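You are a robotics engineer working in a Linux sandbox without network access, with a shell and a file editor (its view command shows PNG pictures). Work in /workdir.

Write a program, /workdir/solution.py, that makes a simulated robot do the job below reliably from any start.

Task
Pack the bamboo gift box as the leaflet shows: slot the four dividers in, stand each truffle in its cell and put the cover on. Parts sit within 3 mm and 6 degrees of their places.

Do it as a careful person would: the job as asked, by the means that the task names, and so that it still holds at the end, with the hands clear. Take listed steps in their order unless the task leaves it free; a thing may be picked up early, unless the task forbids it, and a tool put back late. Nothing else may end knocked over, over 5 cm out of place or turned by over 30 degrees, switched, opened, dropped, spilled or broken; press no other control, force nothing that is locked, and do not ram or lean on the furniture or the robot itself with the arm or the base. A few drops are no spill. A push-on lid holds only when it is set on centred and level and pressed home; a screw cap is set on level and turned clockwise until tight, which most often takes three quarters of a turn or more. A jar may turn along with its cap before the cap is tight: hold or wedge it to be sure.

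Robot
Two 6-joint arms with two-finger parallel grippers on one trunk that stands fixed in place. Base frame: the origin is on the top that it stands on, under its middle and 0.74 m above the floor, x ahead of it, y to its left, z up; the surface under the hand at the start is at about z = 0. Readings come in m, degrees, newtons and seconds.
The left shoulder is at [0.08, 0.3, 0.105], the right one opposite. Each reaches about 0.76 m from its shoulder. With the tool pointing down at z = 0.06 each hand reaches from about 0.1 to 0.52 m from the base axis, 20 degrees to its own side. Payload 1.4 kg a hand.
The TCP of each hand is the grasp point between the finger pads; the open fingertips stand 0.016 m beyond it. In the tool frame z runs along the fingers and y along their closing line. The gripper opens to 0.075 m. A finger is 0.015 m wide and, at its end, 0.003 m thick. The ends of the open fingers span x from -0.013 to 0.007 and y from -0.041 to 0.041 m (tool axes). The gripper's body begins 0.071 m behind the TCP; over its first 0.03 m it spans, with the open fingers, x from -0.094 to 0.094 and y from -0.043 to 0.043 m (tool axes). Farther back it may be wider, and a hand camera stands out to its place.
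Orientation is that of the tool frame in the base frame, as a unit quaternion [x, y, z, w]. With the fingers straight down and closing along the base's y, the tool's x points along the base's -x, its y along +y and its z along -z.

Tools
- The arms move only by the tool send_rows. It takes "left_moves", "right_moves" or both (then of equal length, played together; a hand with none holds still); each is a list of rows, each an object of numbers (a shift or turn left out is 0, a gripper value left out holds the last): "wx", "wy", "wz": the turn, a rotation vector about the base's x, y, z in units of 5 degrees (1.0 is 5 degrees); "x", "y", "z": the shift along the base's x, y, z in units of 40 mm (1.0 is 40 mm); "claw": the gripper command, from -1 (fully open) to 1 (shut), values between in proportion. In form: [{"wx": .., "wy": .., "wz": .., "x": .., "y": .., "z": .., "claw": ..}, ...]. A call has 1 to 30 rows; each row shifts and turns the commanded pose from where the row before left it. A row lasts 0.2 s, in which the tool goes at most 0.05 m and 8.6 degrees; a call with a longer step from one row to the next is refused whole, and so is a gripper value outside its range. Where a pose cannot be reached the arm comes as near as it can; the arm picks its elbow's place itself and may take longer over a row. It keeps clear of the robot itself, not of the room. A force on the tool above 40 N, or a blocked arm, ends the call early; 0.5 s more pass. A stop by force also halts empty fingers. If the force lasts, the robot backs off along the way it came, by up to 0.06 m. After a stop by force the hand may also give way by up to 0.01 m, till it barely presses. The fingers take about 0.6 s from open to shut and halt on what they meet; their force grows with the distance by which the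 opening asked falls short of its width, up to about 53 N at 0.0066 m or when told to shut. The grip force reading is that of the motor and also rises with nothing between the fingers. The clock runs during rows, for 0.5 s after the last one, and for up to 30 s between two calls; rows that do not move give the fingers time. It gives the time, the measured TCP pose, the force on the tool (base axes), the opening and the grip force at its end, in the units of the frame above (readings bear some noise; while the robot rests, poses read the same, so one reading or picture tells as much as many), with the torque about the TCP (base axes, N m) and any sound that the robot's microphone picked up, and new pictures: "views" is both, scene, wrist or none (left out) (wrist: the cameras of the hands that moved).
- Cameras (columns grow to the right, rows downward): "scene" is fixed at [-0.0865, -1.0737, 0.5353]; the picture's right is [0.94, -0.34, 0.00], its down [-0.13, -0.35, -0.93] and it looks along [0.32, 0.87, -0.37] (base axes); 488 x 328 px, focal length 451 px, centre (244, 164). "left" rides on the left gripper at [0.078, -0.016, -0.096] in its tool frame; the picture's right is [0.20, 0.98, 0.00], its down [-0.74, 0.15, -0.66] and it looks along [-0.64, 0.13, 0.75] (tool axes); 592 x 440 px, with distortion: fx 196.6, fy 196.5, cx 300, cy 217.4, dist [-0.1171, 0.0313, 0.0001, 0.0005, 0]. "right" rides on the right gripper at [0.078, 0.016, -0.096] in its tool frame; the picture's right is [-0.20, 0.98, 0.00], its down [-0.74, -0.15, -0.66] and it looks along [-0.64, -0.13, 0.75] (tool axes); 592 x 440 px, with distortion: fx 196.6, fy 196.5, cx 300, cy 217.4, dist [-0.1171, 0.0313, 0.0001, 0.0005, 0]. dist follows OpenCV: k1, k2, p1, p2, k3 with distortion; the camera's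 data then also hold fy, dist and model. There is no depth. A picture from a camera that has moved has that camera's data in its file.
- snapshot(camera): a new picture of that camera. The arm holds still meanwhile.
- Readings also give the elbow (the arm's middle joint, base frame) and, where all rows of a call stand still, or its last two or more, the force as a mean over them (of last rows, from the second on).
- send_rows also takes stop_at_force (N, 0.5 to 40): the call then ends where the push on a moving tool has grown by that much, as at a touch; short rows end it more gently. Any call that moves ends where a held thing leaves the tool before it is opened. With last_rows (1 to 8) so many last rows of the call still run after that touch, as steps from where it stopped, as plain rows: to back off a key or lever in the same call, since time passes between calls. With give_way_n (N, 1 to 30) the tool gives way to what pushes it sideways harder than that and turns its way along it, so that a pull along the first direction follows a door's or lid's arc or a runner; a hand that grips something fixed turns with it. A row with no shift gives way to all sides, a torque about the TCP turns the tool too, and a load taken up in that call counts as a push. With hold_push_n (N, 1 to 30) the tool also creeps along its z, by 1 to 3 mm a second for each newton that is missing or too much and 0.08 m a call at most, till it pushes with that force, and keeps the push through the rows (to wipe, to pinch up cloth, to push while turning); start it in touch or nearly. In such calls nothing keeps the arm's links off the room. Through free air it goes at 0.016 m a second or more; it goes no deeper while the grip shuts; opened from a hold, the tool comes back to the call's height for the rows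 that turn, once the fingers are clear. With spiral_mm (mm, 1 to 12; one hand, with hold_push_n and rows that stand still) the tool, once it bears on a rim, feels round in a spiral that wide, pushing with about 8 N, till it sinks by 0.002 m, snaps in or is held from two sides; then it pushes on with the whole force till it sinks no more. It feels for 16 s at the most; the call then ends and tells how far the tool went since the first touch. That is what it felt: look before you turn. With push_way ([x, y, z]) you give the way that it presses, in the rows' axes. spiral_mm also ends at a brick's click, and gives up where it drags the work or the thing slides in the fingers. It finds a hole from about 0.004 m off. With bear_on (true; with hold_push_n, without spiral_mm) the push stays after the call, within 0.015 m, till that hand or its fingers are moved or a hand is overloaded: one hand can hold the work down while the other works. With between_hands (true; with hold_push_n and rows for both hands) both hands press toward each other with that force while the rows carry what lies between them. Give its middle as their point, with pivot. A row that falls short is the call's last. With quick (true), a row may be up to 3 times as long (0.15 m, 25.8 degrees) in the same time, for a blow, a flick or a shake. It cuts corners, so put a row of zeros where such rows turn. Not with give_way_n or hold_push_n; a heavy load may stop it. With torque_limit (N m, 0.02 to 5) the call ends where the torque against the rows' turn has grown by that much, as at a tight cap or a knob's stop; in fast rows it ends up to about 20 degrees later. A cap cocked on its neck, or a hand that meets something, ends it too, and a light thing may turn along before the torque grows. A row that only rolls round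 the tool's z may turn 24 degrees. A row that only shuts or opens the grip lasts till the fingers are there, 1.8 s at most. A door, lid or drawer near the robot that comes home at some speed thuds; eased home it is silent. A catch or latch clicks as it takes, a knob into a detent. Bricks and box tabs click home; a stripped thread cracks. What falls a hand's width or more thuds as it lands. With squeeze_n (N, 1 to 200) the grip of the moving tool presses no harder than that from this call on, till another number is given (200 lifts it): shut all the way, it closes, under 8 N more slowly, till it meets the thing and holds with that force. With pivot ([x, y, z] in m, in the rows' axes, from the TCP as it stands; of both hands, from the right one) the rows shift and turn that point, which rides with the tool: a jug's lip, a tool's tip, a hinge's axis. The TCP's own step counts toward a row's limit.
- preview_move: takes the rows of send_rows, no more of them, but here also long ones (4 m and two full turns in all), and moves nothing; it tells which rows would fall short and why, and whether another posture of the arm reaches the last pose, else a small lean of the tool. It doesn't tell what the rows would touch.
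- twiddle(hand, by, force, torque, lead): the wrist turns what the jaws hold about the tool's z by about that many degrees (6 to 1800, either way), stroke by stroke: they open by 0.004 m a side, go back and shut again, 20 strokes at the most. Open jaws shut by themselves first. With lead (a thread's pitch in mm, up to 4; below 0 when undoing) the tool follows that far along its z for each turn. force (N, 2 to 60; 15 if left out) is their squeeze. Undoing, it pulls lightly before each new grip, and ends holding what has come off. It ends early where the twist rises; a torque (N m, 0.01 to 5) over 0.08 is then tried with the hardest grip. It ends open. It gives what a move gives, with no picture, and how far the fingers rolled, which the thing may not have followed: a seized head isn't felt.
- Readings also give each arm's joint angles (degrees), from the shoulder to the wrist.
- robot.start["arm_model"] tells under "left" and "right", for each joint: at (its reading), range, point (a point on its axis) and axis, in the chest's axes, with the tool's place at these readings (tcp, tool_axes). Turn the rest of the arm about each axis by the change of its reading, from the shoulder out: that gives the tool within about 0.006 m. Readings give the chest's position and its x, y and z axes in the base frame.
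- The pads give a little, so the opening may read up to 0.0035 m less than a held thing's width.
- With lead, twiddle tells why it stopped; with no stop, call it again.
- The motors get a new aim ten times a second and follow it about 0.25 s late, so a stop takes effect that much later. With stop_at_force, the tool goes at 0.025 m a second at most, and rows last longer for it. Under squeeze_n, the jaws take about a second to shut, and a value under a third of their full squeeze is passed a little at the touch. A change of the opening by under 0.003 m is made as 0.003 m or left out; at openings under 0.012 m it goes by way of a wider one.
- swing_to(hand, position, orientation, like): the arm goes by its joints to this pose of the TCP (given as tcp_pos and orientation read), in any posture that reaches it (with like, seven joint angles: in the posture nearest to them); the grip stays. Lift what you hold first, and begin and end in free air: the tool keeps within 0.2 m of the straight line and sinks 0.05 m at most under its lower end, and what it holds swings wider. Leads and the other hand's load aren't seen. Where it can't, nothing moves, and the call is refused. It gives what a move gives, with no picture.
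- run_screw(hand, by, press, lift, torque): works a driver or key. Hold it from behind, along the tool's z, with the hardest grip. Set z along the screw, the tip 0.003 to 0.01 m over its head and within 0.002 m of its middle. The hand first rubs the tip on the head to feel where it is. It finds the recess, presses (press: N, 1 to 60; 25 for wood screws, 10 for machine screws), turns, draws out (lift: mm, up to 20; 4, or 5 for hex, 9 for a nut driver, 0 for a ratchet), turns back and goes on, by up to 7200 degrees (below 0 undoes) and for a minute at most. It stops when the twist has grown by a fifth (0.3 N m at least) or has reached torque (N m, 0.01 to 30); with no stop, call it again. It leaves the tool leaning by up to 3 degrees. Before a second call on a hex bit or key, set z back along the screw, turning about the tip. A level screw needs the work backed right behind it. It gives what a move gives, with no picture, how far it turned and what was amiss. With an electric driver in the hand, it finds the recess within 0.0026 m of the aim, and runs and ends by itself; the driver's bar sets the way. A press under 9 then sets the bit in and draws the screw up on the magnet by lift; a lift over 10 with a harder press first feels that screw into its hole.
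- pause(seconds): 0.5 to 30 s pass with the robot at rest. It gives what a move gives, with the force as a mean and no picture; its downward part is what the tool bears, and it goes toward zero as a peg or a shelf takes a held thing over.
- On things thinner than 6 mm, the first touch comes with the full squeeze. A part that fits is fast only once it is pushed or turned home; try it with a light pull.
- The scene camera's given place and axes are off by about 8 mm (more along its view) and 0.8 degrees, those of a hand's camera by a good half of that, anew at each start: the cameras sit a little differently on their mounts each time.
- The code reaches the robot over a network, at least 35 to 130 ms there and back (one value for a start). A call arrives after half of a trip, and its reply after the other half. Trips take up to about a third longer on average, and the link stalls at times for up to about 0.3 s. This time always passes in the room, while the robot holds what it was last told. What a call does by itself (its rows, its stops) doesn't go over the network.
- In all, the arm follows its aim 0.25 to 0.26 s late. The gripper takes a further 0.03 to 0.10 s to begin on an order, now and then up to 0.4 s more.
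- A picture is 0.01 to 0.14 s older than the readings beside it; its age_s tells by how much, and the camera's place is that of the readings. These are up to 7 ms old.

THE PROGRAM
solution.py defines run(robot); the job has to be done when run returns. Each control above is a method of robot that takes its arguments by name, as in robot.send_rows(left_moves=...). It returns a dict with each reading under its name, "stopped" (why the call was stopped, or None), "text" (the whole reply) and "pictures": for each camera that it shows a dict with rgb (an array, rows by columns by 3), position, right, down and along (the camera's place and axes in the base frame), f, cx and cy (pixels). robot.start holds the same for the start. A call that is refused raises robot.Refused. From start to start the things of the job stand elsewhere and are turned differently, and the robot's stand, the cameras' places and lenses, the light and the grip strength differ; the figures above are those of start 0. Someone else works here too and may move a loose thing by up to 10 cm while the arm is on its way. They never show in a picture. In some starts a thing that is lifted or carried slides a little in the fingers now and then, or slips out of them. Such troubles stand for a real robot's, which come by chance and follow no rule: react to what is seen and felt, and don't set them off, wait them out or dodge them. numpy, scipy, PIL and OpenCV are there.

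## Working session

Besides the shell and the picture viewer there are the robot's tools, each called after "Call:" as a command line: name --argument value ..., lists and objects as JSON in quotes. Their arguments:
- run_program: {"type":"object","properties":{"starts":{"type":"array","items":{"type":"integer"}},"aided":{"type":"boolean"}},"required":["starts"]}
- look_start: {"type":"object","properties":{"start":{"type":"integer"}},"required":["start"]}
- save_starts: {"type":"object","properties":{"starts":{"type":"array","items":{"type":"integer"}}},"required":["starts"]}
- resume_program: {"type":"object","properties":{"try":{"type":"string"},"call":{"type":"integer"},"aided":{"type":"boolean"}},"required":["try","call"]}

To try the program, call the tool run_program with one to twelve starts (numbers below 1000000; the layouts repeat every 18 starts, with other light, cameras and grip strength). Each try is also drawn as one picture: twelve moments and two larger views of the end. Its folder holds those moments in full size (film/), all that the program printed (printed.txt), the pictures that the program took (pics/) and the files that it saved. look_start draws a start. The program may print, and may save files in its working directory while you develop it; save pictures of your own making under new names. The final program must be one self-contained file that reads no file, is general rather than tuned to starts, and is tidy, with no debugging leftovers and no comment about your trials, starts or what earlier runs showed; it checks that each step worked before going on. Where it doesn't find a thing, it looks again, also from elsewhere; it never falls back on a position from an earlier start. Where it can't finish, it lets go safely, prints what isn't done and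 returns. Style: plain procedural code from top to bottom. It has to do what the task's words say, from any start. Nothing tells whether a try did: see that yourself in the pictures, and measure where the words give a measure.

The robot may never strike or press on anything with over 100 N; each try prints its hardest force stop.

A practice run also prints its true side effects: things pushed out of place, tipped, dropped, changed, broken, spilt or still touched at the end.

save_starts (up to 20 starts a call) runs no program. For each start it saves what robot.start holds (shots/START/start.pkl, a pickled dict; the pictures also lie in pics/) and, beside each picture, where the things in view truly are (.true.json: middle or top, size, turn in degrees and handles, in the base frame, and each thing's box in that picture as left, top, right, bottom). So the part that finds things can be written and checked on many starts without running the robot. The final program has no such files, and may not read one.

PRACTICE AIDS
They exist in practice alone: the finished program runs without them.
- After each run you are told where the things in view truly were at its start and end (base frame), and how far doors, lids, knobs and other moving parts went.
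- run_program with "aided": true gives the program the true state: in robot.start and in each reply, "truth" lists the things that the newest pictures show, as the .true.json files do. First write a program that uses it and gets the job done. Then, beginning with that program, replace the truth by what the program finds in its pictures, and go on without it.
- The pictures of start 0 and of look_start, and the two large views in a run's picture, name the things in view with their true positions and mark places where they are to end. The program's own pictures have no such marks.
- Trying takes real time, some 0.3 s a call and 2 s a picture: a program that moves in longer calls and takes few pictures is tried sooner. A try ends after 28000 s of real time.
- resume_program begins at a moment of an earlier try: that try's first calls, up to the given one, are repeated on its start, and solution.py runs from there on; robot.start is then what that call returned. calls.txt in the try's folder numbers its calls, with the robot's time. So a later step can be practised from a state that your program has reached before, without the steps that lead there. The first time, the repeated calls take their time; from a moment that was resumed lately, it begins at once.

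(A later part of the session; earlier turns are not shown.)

View /workdir/tmp/m.png

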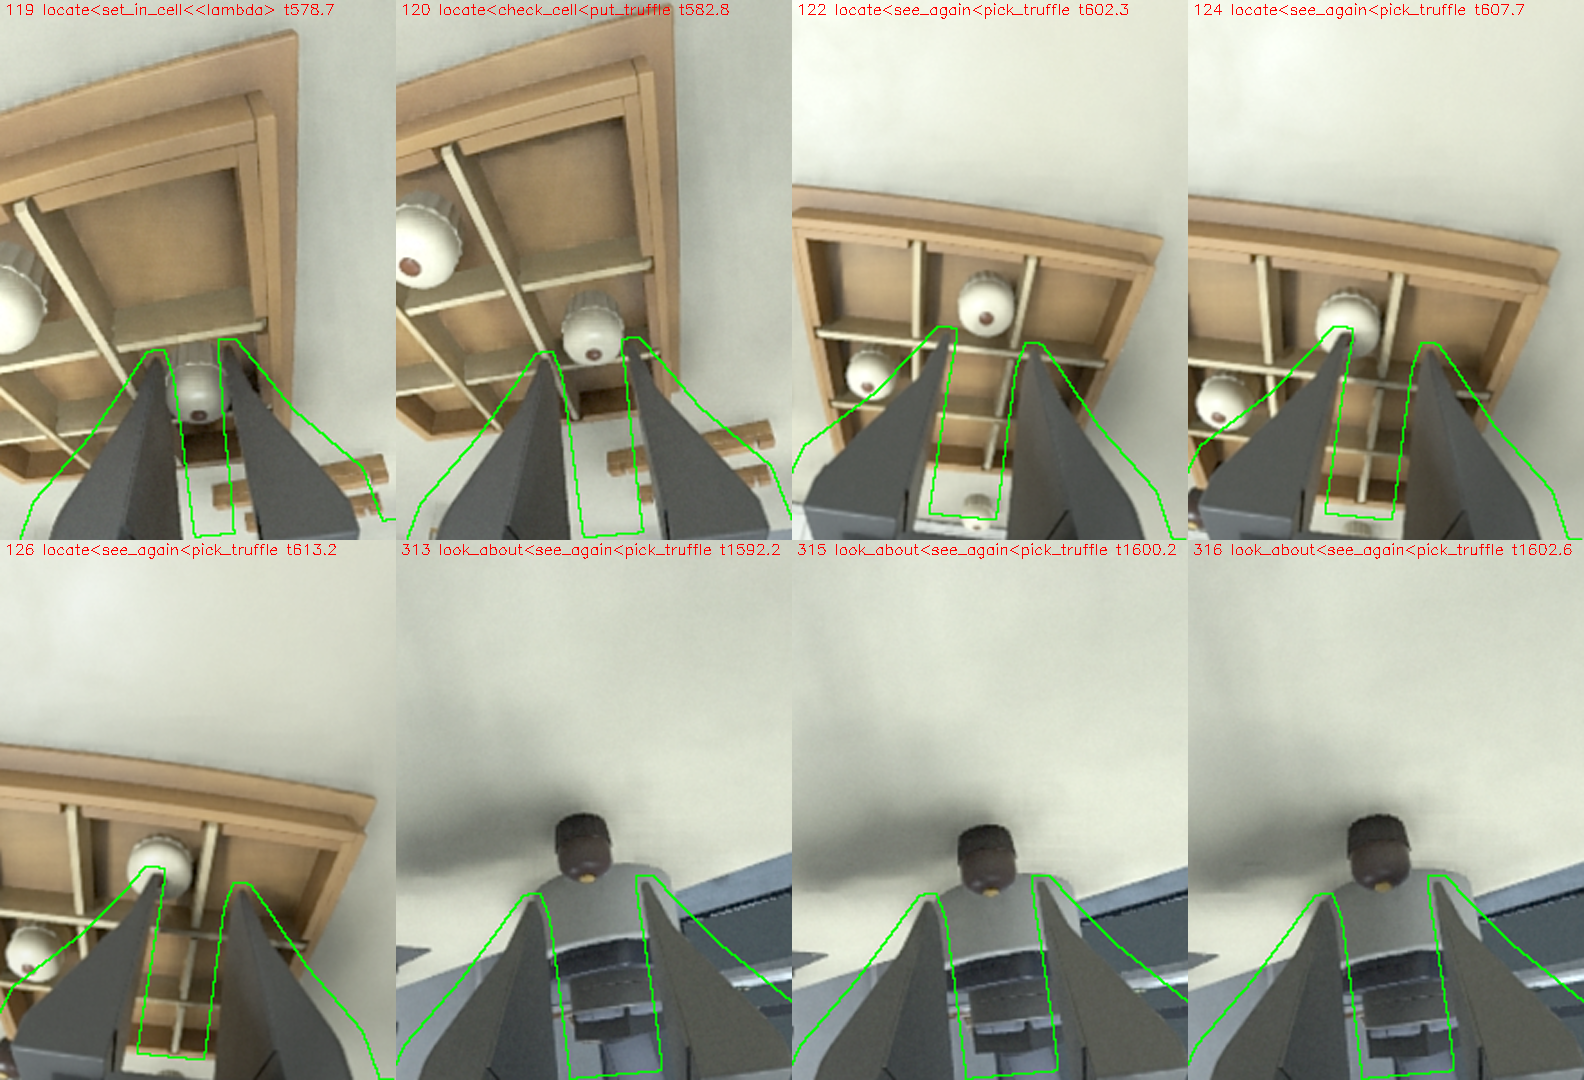

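```bash
cd /workdir/dev && cat mk && wc -l p/* && cat p/a_geo.py p/b_arm.py
```

```text
#!/bin/sh
cd /workdir/dev; python build.py $(ls p | sed 's/.py//' | grep -v '^z' | paste -sd,) "$@"
   83 p/a_geo.py
  230 p/b_arm.py
   85 p/c_pic.py
  149 p/d_track.py
  144 p/e_find.py
  277 p/f_truffle.py
  195 p/g_go.py
   54 p/h_plan.py
  136 p/i_strip.py
  245 p/j_pack.py
   93 p/k_cover.py
   52 p/m_main.py
 1743 total
import cv2
import numpy as np
from scipy.ndimage import gaussian_filter1d, map_coordinates, maximum_filter1d
from scipy.optimize import least_squares
from scipy.spatial.transform import Rotation

inv, norm = np.linalg.inv, np.linalg.norm
HANDS = ("left", "right")
MM, DEG = 0.001, np.pi / 180


class Trouble(Exception):
    """A step that can't be carried through."""


# ---------------------------------------------------------------- poses and cameras

def twist(x):
    """The 4 x 4 pose for a shift and a rotation vector; also for a list of them."""
    x = np.asarray(x, float)
    pose = np.zeros(x.shape[:-1] + (4, 4))
    pose[..., :3, :3] = Rotation.from_rotvec(x[..., 3:]).as_matrix()
    pose[..., :3, 3], pose[..., 3, 3] = x[..., :3], 1
    return pose


def untwist(pose):
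    return np.concatenate([pose[..., :3, 3], Rotation.from_matrix(pose[..., :3, :3]).as_rotvec()], -1)


def shift(x=0.0, y=0.0, z=0.0, yaw=0.0):
    return twist([x, y, z, 0, 0, yaw])


def frame(axes, position):
    return twist(np.r_[position, Rotation.from_matrix(np.transpose(axes)).as_rotvec()])


def pointing(position, yaw, lean=0.0):
    """A tool pose with the fingers down; they lean toward the direction yaw, away from the camera."""
    return shift(*position, yaw) @ twist([0, 0, 0, 0, np.pi - lean, 0])


def apply(pose, points):
    return np.asarray(points) @ pose[:3, :3].T + pose[:3, 3]


def adjoint(pose):
    turn = pose[:3, :3]
    return np.block([[turn, np.cross(pose[:3, 3], turn.T).T], [np.zeros((3, 3)), turn]])


def yaw_of(pose):
    return np.arctan2(pose[1, 0], pose[0, 0])


def wrap(angle, period=2 * np.pi):
    return (angle + period / 2) % period - period / 2


def project(picture, points):
    """Pixels of points that are given in the camera's frame."""
    depth = np.maximum(points[..., 2], MM)
    x, y = points[..., 0] / depth, points[..., 1] / depth
    k1, k2, p1, p2, k3 = picture["dist"]
    r = np.minimum(x * x + y * y, 6)
    gain = 1 + r * (k1 + r * (k2 + r * k3))
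    return np.stack([picture["cx"] + picture["f"] * (x * gain + 2 * p1 * x * y + p2 * (r + 2 * x * x)),
                     picture["cy"] + picture["fy"] * (y * gain + 2 * p2 * x * y + p1 * (r + 2 * y * y))], -1)


def rays(picture, pixels):
    """Unit directions through pixels, in the camera's frame."""
    lens = np.array([[picture["f"], 0, picture["cx"]], [0, picture["fy"], picture["cy"]], [0, 0, 1]])
    flat = cv2.undistortPointsIter(np.reshape(pixels, (-1, 1, 2)).astype(float), lens,
                                   np.array(picture["dist"], float), None, None, (3, 50, 1e-9))[:, 0]
    way = np.c_[flat, np.ones(len(flat))]
    return way / norm(way, axis=1, keepdims=True)


def sample(image, pixels):
    at = np.moveaxis(pixels[..., ::-1], -1, 0)
    return np.stack([map_coordinates(image[..., c], at, order=1, mode="nearest") for c in range(image.shape[2])], -1)
# ---------------------------------------------------------------- arms and their errors
# One Kalman filter holds how each link of each arm truly sits, and where the larger things lie on the table.

JOINTS = [0, 1, 3, 4, 5, 6]
ERRORS = {"left": slice(0, 48), "right": slice(48, 96)}
PLACES = {"box": slice(96, 99), "stand": slice(99, 102), "cover": slice(102, 105), "slate": slice(105, 108)}
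SIZE = 108
PLAY = np.r_[[0.6 * MM] * 3, [0.2 * DEG] * 3]
FRICTION = np.array([0.05, 0.1, 0.1, 0.5, 0.3, 0.5]) * DEG
ARMS, WORLD = {}, {}


def tool_reading(reply, hand):
    return twist(np.r_[reply[hand + "_tcp_pos"], Rotation.from_quat(reply[hand + "_orientation"]).as_rotvec()])


def camera_reading(picture):
    return frame([picture["right"], picture["down"], picture["along"]], picture["position"])


def set_up(robot):
    WORLD.update(robot=robot, state=np.zeros(SIZE), spread=np.eye(SIZE), found=set(), leaflet=leaflet_at(0.42, 0.05, 0),
                 waiting=list(STAND_SLOTS), slotted=0, filled=set(), loose=[], failed=[], taken=None, cover="off")
    for hand in HANDS:
        model, start = robot.start["arm_model"][hand], robot.start
        points = np.add(model["point"], start["chest position"])[JOINTS]
        axes = np.array(model["axis"])[JOINTS]
        mount = inv(tool_reading(start, hand)) @ camera_reading(start["pictures"][hand])
        ARMS[hand] = dict(
            base=points[0], steps=[shift(*step) for step in np.diff(points, axis=0, prepend=0)],
            axes=axes / norm(axes, axis=1, keepdims=True),
            tool=frame(model["tool_axes"], np.add(model["tcp"], start["chest position"]) - points[-1]),
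            limits=(np.array(model["range"]) - np.c_[model["at"]])[JOINTS] * DEG,
            mount=mount, eye=mount, angles=np.zeros(6), aim=np.zeros(6), sag=np.zeros(6), astray=False)
        sigma = np.tile(np.r_[[4 * MM] * 3, [0.02] * 3], (8, 1))
        sigma[0], sigma[3, 4], sigma[5, 5] = np.r_[[12 * MM] * 3, [0.01] * 3], 0.07, 0.05
        sigma[6], sigma[7] = np.r_[[5 * MM] * 3, [0.007] * 3], PLAY
        WORLD["spread"][ERRORS[hand], ERRORS[hand]] = np.diag(sigma.ravel() ** 2)
    note(robot.start)


def note(reply):
    """Takes over a reply's readings."""
    WORLD["reply"] = reply
    for hand, arm in ARMS.items():
        arm["angles"] = solve(hand, tool_reading(reply, hand), true=False, angles=arm["angles"])[0][0]
        arm["width"], arm["force"] = reply[hand + "_grip_width"], reply[hand + "_gripper_force"]
    return reply


def links(hand, angles=None, true=True):
    """Frames of the six joints, the camera (twice) and the tool: as they truly lie, or as they are read."""
    arm = ARMS[hand]
    angles = arm["angles"] if angles is None else angles
    errors = twist(WORLD["state"][ERRORS[hand]].reshape(8, 6) * true)
    pose, frames = np.tile(np.eye(4), angles.shape[:-1] + (1, 1)), []
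    for j in range(6):
        frames.append(pose @ arm["steps"][j] @ errors[j])
        pose = frames[-1] @ twist(angles[..., j, None] * np.r_[0, 0, 0, arm["axes"][j]])
    camera = pose @ arm["tool"] @ arm["mount"] @ errors[6] @ errors[7]
    return frames + [camera, camera, camera @ inv(arm["eye" if true else "mount"])]


def tool_pose(hand):
    return links(hand)[-1]


def solve(hand, goals, true=True, angles=None):
    """Joint angles for tool poses, and how far each set stays within the joints' ranges (below 0: out of reach)."""
    arm, goals = ARMS[hand], np.reshape(goals, (-1, 4, 4))
    if angles is None:
        angles = np.zeros((len(goals), 6))
        wrist = goals[:, :3, 3] - 0.15 * goals[:, :3, 2] - arm["base"]
        angles[:, 0] = np.arctan2(wrist[:, 1], wrist[:, 0]) * arm["axes"][0, 2]
        angles[:, 5] = wrap(np.arctan2(-goals[:, 0, 1], goals[:, 1, 1]) - angles[:, 0] * arm["axes"][0, 2])
        angles[:, 5] *= arm["axes"][5, 2]
    angles = np.array(angles, ndmin=2)
    for _ in range(30):
        frames = links(hand, angles, true)
        tool = frames[-1]
        miss = np.c_[(goals - tool)[:, :3, 3], untwist(goals @ inv(tool))[:, 3:]]
        if np.abs(miss).max() < 1e-5:
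            break
        axes = np.stack([frames[j][:, :3, :3] @ arm["axes"][j] for j in range(6)], 1)
        levers = np.stack([(tool - frames[j])[:, :3, 3] for j in range(6)], 1)
        slope = np.concatenate([np.cross(axes, levers), axes], 2)
        step = np.linalg.solve(slope @ slope.transpose(0, 2, 1) + 1e-5 * np.eye(6), slope @ miss[..., None])[..., 0]
        angles = wrap(angles + step / np.maximum(1, np.abs(step).max(1, keepdims=True) / 0.4))
    margin = np.minimum(angles - arm["limits"][:, 0], arm["limits"][:, 1] - angles).min(1)
    return angles, np.where(np.abs(miss).max(1) < MM, margin, -1)


def place_of(name):
    x, y, yaw = WORLD["state"][PLACES[name]]
    return shift(x, y, 0, yaw)


def loosen(name, distance, angle):
    """Allows for a thing having been moved."""
    WORLD["spread"][PLACES[name], PLACES[name]] += np.diag([distance, distance, angle]) ** 2


def camera_of(picture):
    return links(picture["hand"], picture["angles"])[7]


def expect(picture, name):
    """A thing's pose as the picture should show it, and how that depends on the filter's state."""
    frames, place = links(picture["hand"], picture["angles"]), place_of(name)
    slope = np.zeros((6, SIZE))
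    slope[:, ERRORS[picture["hand"]]] = np.hstack([-adjoint(inv(place) @ link) for link in frames[:8]])
    slope[:, PLACES[name]] = adjoint(shift(yaw=-yaw_of(place)))[:, [0, 1, 5]]
    return inv(frames[7]) @ place, slope


def renew_play(hand):
    """The last of an arm's errors is the play of its joints, which is new after each move."""
    play = slice(ERRORS[hand].stop - 6, ERRORS[hand].stop)
    WORLD["state"][play] = WORLD["spread"][play] = WORLD["spread"][:, play] = 0
    WORLD["spread"][play, play] = np.diag(PLAY ** 2)


def learn(picture, name, seen, weight):
    """Corrects the filter by a thing's pose as a picture shows it."""
    before, spread = WORLD["state"], WORLD["spread"]
    noise = inv(weight + np.eye(6))
    for _ in range(3):
        expected, slope = expect(picture, name)
        gain = spread @ slope.T @ inv(slope @ spread @ slope.T + noise)
        WORLD["state"] = before + gain @ (untwist(inv(expected) @ seen) + slope @ (WORLD["state"] - before))
    keep = np.eye(SIZE) - gain @ slope
    WORLD["spread"] = keep @ spread @ keep.T + gain @ noise @ gain.T


# ---------------------------------------------------------------- moving

def bearing_of(hand, point):
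    x, y = point[:2] - ARMS[hand]["base"][:2]
    return np.arctan2(y, x)


def eased(hand, goal):
    """The pose, leaned outward as far as the arm needs in order to reach it."""
    bearing = bearing_of(hand, goal[:3, 3])
    leans = np.outer(np.arange(0, 50, 3) * DEG, [0, 0, 0, np.sin(bearing), -np.cos(bearing), 0])
    goals = shift(*goal[:3, 3]) @ twist(leans) @ shift(*-goal[:3, 3]) @ goal
    return goals[np.argmax(solve(hand, goals)[1] > 3 * DEG)]


def in_range(hand, angles):
    return np.clip(angles, *(ARMS[hand]["limits"] + [DEG, -DEG]).T)


def way_to(hand, start, end, stride):
    """Tool poses from one posture to another, as they are read; the way curves round the arm's base."""
    poses, base = links(hand, np.linspace(start, end, 41), true=False)[-1], ARMS[hand]["base"]
    x, y, z = (poses[[0, -1], :3, 3] - base).T
    radius, bearing, height = np.linspace(*np.c_[np.hypot(x, y), np.arctan2(y, x), z], 41).T
    places = base + np.c_[radius * np.cos(bearing), radius * np.sin(bearing), height]
    steps = np.c_[norm(np.diff(places, axis=0), axis=1) / stride,
                  norm(untwist(poses[1:] @ inv(poses[:-1]))[:, 3:], axis=1) / (6 * DEG)]
    shares = np.linspace(0, 1, int(40 * steps.max()) + 2)[1:]
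    angles = start + np.outer(shares, end - start)
    poses = links(hand, angles, true=False)[-1]
    poses[:, :3, 3] = np.transpose([np.interp(shares * 40, np.arange(41), column) for column in places.T])
    angles, margins = solve(hand, poses, False, angles)
    poses[margins > -1] = links(hand, in_range(hand, angles), true=False)[-1][margins > -1]
    return poses


def rows_along(poses):
    steps = np.c_[np.diff(poses[:, :3, 3], axis=0) / (40 * MM), untwist(poses[1:] @ inv(poses[:-1]))[:, 3:] / (5 * DEG)]
    return [dict(zip(("x", "y", "z", "wx", "wy", "wz"), map(float, step))) for step in steps]


def send(hand, rows, **options):
    for first in range(0, len(rows), 30):
        reply = note(WORLD["robot"].send_rows(**{hand + "_moves": rows[first:first + 30]}, **options))
        if reply["stopped"]:
            break
    return reply


def presses(hand):
    return WORLD["reply"][hand + "_wrist_force"][2] > 11


def step_to(hand, goal, stride):
    """One pass toward a true tool pose. Each joint is led on by as much as its weight and friction hold it back.
    After a pass that was cut short, the next one shows where the robot's own aim has got to."""
    arm = ARMS[hand]
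    (end,), (margin,) = solve(hand, goal)
    if margin < 0:
        raise Trouble("a pose is out of the %s arm's reach" % hand)
    lead = in_range(hand, end + arm["sag"] + FRICTION * np.tanh((end - arm["angles"]) / (0.2 * DEG))) - end
    poses = way_to(hand, arm["angles"] + lead, end + lead, stride)
    aim = links(hand, arm["aim"], true=False)[-1]
    if norm(arm["aim"] - arm["angles"] - lead) > 2.2 * DEG:
        poses = np.concatenate([way_to(hand, arm["aim"], arm["angles"] + lead, 20 * MM), poses])
    reply = send(hand, rows_along(np.concatenate([[aim], poses])) + [{"x": 0.0}])
    if reply["stopped"] or "out of reach" in reply["text"]:
        arm.update(aim=arm["angles"] + arm["sag"], astray=True)
    elif presses(hand):
        arm.update(aim=end + lead)
    elif arm["astray"]:
        arm.update(aim=arm["angles"] + lead, astray=False)
    else:
        arm.update(aim=end + lead, sag=arm["sag"] + 0.5 * np.clip(end - arm["angles"], -0.5 * DEG, 0.5 * DEG))
    return reply


def off_by(hand, goal):
    """How far the tool is from a pose; a turn counts about as much as it moves the end of a divider."""
    miss = untwist(inv(tool_pose(hand)) @ goal)
    return max(norm(miss[:2]), abs(miss[2]) / 1.5, 0.06 * norm(miss[3:]))


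def move(hand, goal, within=1.0, stride=35 * MM):
    """Moves to a true tool pose, and corrects up to four times till the tool is that near it. False if it is stopped."""
    for count in range(5):
        stopped = step_to(hand, goal, stride)["stopped"]
        if stopped and "left the tool" not in stopped:
            return False
        if count > 0 if ARMS[hand]["astray"] else off_by(hand, goal) < within or presses(hand):
            break
    return True


def grip(hand, width, **options):
    send(hand, [{"claw": float(1 - width / (37.5 * MM))}], **options)
```

```bash
cd /workdir/dev && cat p/c_pic.py p/d_track.py
```

```text
# ---------------------------------------------------------------- pictures

# Corners of a finger (y from its pad outward) and of the gripper's body, in the tool's frame.
FINGER = np.array([(x, y, z) for xs, thick, z in (((-7, 6), 3, 16), ((-22, 6), 8, 1), ((-45, 6), 17, -24),
                                                   ((-65, 6), 29, -46), ((-65, 6), 29, -70))
                   for x in xs for y in (0, thick)]) * MM
BODY = np.array([(x, y, z) for x in (-60, 7) for y in (-50, 50) for z in (-61, -90)]) * MM
FINGERTIPS = np.array([[6, -39, 16], [6, 39, 16]]) * MM


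def fingers(width, corners=FINGER):
    return [(corners + [0, width / 2, 0]) * [1, side, 1] for side in (-1, 1)]


def look(hand):
    """A picture from the hand's camera, with the posture it was taken in; "image" is in units of the table's colour."""
    picture, arm = dict(WORLD["robot"].snapshot(camera=hand)["pictures"][hand]), ARMS[hand]
    arm["angles"] = solve(hand, camera_reading(picture) @ inv(arm["mount"]), False, arm["angles"])[0][0]
    renew_play(hand)
    picture.update(hand=hand, angles=arm["angles"], width=arm["width"])
    return prepare(picture)


def prepare(picture):
    some = picture["rgb"][:220:3, ::3].reshape(-1, 3) + 1.0
    warmth = np.log(some[:, 0] / some[:, 2])
    table = (some.min(1) > 80) & (some.max(1) < 252) & (np.abs(warmth - 0.17) < 0.22)
    picture["image"] = (picture["rgb"] / np.median(some[table] if table.sum() > 50 else some, 0)).astype(np.float32)
    mask_hand(picture)
    return picture


def mask_hand(picture):
    """Marks the pixels that the hand itself fills."""
    mask, to_camera = np.zeros(picture["rgb"].shape[:2], np.uint8), inv(ARMS[picture["hand"]]["eye"])
    for part in fingers(picture["width"]) + [BODY]:
        for first in range(0, len(part) - 4, 4) if len(part) > 8 else (0,):
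            corners = project(picture, apply(to_camera, part[first:first + 8]))
            cv2.fillConvexPoly(mask, cv2.convexHull(corners.round().astype(np.int32)), 1)
    mask[330:] = 1
    picture["mask"] = cv2.dilate(mask, np.ones((7, 7))) > 0


def find_fingertips(pictures):
    """Measures where the camera sits on the hand, from the open fingertips, which are dark in all its pictures."""
    arm, picture = ARMS[pictures[0]["hand"]], pictures[0]
    grey = np.percentile([one["rgb"].mean(2) for one in pictures], 75, axis=0).astype(np.float32)
    tips = []
    for u, v in project(picture, apply(inv(arm["mount"]), FINGERTIPS)).astype(int):
        patch = cv2.resize(grey[v - 28:v + 36, u - 26:u + 26], None, fx=6, fy=6, interpolation=cv2.INTER_CUBIC)
        labels = cv2.connectedComponents((patch < np.percentile(patch, (3, 70)).mean()).astype(np.uint8))[1]
        rows, columns = np.nonzero(labels == np.bincount(labels[-1], labels[-1] > 0).argmax())
        tips.append([(columns[rows < rows.min() + 9].mean() - 2.5) / 6 + u - 26, (rows.min() - 3) / 6 + v - 28])
    offset = least_squares(lambda x: (project(picture, apply(inv(shift(*x) @ arm["mount"]), FINGERTIPS)) - tips).ravel(),
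                           np.zeros(3)).x
    arm["eye"] = shift(*offset) @ arm["mount"]
    for one in pictures:
        mask_hand(one)


def in_view(picture, points):
    """Pixels of points in the camera's frame, and whether each lies in the picture and clear of the hand."""
    pixels, size = project(picture, points), np.array(picture["mask"].shape[::-1])
    good = (points[..., 2] > 0.03) & (norm(points[..., :2], axis=-1) < 2 * points[..., 2])
    good &= (np.abs(pixels - size / 2) < size / 2 - 3).all(-1)
    good[good] = ~picture["mask"][pixels[good][:, 1].astype(int), pixels[good][:, 0].astype(int)]
    return pixels, good


def from_above(picture, camera, height, middle, half, cell):
    """The picture laid flat at that height: colours, what is in view, and the cells' places (rows along y)."""
    steps = np.arange(-round(half / cell), round(half / cell) + 1) * cell
    places = np.stack([*np.meshgrid(middle[0] + steps, middle[1] + steps), np.full((len(steps),) * 2, height)], -1)
    pixels, good = in_view(picture, apply(inv(camera), places))
    return cv2.remap(picture["image"], pixels.astype(np.float32), None, cv2.INTER_LINEAR), good, places


def hues(colours):
    """How much warmer than the table colours are (red over blue), and how much redder (red over green)."""
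    logs = np.log(np.maximum(colours, 0) + 0.03)
    return logs[..., 0] - logs[..., 2], logs[..., 0] - logs[..., 1]


def ramp(value, low, high):
    return np.clip((value - low) / (high - low), 0, 1)
# ---------------------------------------------------------------- seeing things with straight edges
# Such a thing is a list of blocks (low corner, high corner, material); its pose is fitted to the edges in a picture.

TABLE, WOOD, STRIP, GOLD, SLOT, STONE, OTHER = range(7)
SHADES = np.array([[1, 1, 1], [1, 1, 1], [0.95, 0.7, 0.5], [0.5, 0.32, 0.18], [1.15, 1.08, 0.95], [0.66, 0.59, 0.44],
                   [0.72, 0.56, 0.2], [0.6, 0.46, 0.15], [0.35, 0.22, 0.12], [0.35, 0.22, 0.12],
                   [0.55, 0.62, 0.74], [0.25, 0.28, 0.33], [0, 0, 0], [0, 0, 0]])
FLOOR, RIM, PITCH = 8 * MM, 26 * MM, 49 * MM
STRIP_HALF, STRIP_HEIGHT = 75.5 * MM, 18 * MM
STAND_SLOTS, STAND_TOP = np.array([-54, -18, 18, 54]) * MM, 30 * MM
COVER_TOP, SLATE_TOP, SLATE_HALF = 40 * MM, 6 * MM, 95 * MM


def block(x, y, z, material):
    """Ranges are in mm."""
    return np.r_[np.transpose([x, y, z]).ravel() * MM, material]


def turned(blocks, quarters):
    """The blocks, turned about z by each of these numbers of quarter turns."""
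    result = []
    for turn in (shift(yaw=q * np.pi / 2).round() for q in quarters):
        for one in blocks:
            corners = apply(turn, one[:6].reshape(2, 3))
            result.append(np.r_[corners.min(0), corners.max(0), one[6]])
    return result


def strip_block(y, bottom):
    return block((-75, 75), (y / MM - 1.5, y / MM + 1.5), (bottom / MM, bottom / MM + 18.02), STRIP)


BOX = [block((-88, 88), (-88, 88), (0, 8), WOOD)] + turned(
    [block((72, 80), (-80, 80), (8, 26), WOOD)]
    + [block((71.99, 76), (y - 3.8, y + 3.8), (24, 26.01), SLOT) for y in (-24.5, 24.5)], range(4))
STAND = turned([block((43, 57), (-68, 68), (0, 19), WOOD)], (0, 2)) + [block((-43, 43), (-6, 6), (0, 6), WOOD)]
COVER = turned([block((79.4, 84), (-84, 84), (37.2, 40), GOLD)], range(4))
SLATE = [block((-95, 95), (-95, 95), (0, 6), STONE)]


def cast(blocks, eye, ways):
    """What rays meet: the face's row in SHADES, and its distance."""
    ways = np.where(np.abs(ways) < 1e-9, 1e-9, ways)[:, None]
    one, other = (blocks[:, :3] - eye) / ways, (blocks[:, 3:6] - eye) / ways
    near = np.minimum(one, other)
    distance = near.max(2)
    distance[(distance > np.maximum(one, other).min(2)) | (distance < 0)] = 9
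    first = np.arange(len(ways)), distance.argmin(1)
    face = 2 * blocks[first[1], 6].astype(int) + (near[first].argmax(1) < 2)
    return np.where(distance[first] < 9, face, TABLE), distance[first]


def outline(blocks, gap=4 * MM):
    """Points along all edges of the blocks, and the edges' directions."""
    points, ways = [], []
    for one in blocks[blocks[:, 6] != OTHER]:
        for axis in range(3):
            count, u, v = round((one[axis + 3] - one[axis]) / gap), (axis + 1) % 3, (axis + 2) % 3
            for i, j in ((0, 0), (0, 3), (3, 0), (3, 3)):
                edge = np.zeros((count, 3))
                edge[:, axis] = np.interp(np.arange(count) + 0.5, (0, count), one[[axis, axis + 3]])
                edge[:, u], edge[:, v] = one[u + i], one[v + j]
                points.append(edge)
                ways.append(np.tile(np.eye(3)[axis], (count, 1)))
    return np.vstack(points), np.vstack(ways)


def tones(colours):
    """Brightness and warmth."""
    return np.stack([colours.mean(-1), 2 * (colours[..., 0] - colours[..., 2])], -1)


def visible_edges(picture, pose, blocks, edges):
    """The edge points that should show, with their pixels, normals and the step in tone across them."""
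    pixels, good = in_view(picture, apply(pose, edges[0]))
    points, ways, pixels = edges[0][good], edges[1][good], pixels[good]
    if not len(points):
        return points, pixels, pixels, pixels
    along = project(picture, apply(pose, points + ways * 1e-4)) - pixels
    length = norm(along, axis=1)
    normals, eye = along[:, ::-1] * [-1, 1] / length[:, None], inv(pose)[:3, 3]
    faces, distances = np.array([cast(blocks, eye, rays(picture, pixels + normals * side) @ pose[:3, :3])
                                 for side in (-1.6, -0.1, 0.1, 1.6)]).transpose(1, 0, 2)
    faces = faces.astype(int)
    steps = tones(SHADES[faces[2]]) - tones(SHADES[faces[1]])
    good = (norm(steps, axis=1) > 0.1) & (distances[1:3].min(0) > norm(points - eye, axis=1) - 2 * MM)
    good &= (length > 0.04) & (faces[0] == faces[1]) & (faces[2] == faces[3]) & (faces.max(0) < 2 * OTHER)
    return points[good], pixels[good], normals[good], steps[good]


def edge_slopes(picture, pose, points, normals):
    """How far edge points move along their normals for a twist of the pose."""
    pixels = project(picture, apply(pose, points))
    return np.stack([((project(picture, apply(pose @ nudge, points)) - pixels) * normals).sum(1) * 1e5
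                     for nudge in twist(np.eye(6) * 1e-5)], 1)


def edge_profiles(picture, pixels, normals, steps, offsets):
    """Along each normal: the strength of the expected step, and how much it looks like that step (0 to 1)."""
    across = pixels[:, None] + normals[:, None] * offsets[:, None]
    along = (normals[:, ::-1] * [1, -1])[:, None]
    tone = tones(np.mean([sample(picture["image"], across + along * k) for k in (-1, 0, 1)], 0))
    spacing, size = offsets[1] - offsets[0], norm(steps, axis=1)[:, None]
    change = gaussian_filter1d(tone, 0.6 / spacing, axis=1, order=1) / spacing
    strength = (change * steps[:, None]).sum(2) / size
    alike = np.clip((strength / (norm(change, axis=2) + 1e-6) - 0.5) / 0.3, 0, 1)
    return strength, alike * np.clip(strength / (tone[..., 0] + 0.15) / (0.12 * size), 0, 1)


def track(picture, guess, blocks, spread):
    """A thing's pose in the camera's frame near a guess, the share of its edges that fit, and the pose's weight."""
    blocks, pose, prior = np.array(blocks), guess, inv(spread)
    edges, chance = outline(blocks), np.random.default_rng(0)
    for scale in (1, 0.4, 0.15):
        points, pixels, normals, steps = visible_edges(picture, pose, blocks, edges)
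        if len(points) < 20:
            return pose, 0, np.zeros((6, 6))
        slopes, root = edge_slopes(picture, pose, points, normals), np.linalg.cholesky(spread) * scale
        reach = np.clip(2.5 * np.percentile(norm(slopes @ root, axis=1), 90), 4, 40).round()
        fits = edge_profiles(picture, pixels, normals, steps, np.arange(-reach, reach + 0.1, 0.5))[1]
        fits[:, [0, -1]] = 0
        so_far, middle, rows = untwist(inv(guess) @ pose), np.zeros(6), np.arange(len(points))
        for _ in range(7):
            blur = np.median(norm(slopes @ root, axis=1))
            soft = gaussian_filter1d(maximum_filter1d(fits, int(blur * 0.6) * 2 + 1, axis=1), 1 + blur * 0.4, axis=1)
            tries = middle + chance.standard_normal((1200, 6)) @ root.T
            scores = soft[rows, np.clip((tries @ slopes.T + reach) * 2 + 0.5, 0, 4 * reach).astype(int)].mean(1)
            best = tries[np.argsort(0.003 * ((tries + so_far) @ prior * (tries + so_far)).sum(1) - scores)[:40]]
            middle, root = best.mean(0), np.linalg.cholesky(1.3 * np.cov(best.T) + spread * (scale / 100) ** 2)
        pose = pose @ twist(middle)
    offsets = np.arange(-4, 4.1, 0.25)
    for _ in range(3):
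        points, pixels, normals, steps = visible_edges(picture, pose, blocks, edges)
        if len(points) < 20:
            return pose, 0, np.zeros((6, 6))
        strength, fits = edge_profiles(picture, pixels, normals, steps, offsets)
        peaks = (strength >= np.roll(strength, 1, 1)) & (strength >= np.roll(strength, -1, 1)) & (abs(offsets) < 2.6)
        scores, rows = peaks * strength * fits * np.exp(-offsets ** 2 / 6), np.arange(len(points))
        at = np.clip(scores.argmax(1), 1, len(offsets) - 2)
        low, top, high = (strength[rows, at + k] for k in (-1, 0, 1))
        quality = fits[rows, at] * (scores[rows, at] > 0)
        found = (offsets[at] + 0.125 * (low - high) / np.minimum(low - 2 * top + high, -1e-9)) * (quality > 0)
        slopes, so_far, step = edge_slopes(picture, pose, points, normals), untwist(inv(guess) @ pose), np.zeros(6)
        for _ in range(8):
            left = found - slopes @ step
            weighted = slopes.T * quality / (1 + (left / 0.6) ** 2) ** 2 / 1.5 ** 2
            step = np.linalg.solve(weighted @ slopes + prior, weighted @ found - prior @ so_far)
        pose = pose @ twist(step)
    return pose, np.mean((quality > 0.4) & (np.abs(left) < 1)), weighted @ slopes
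```

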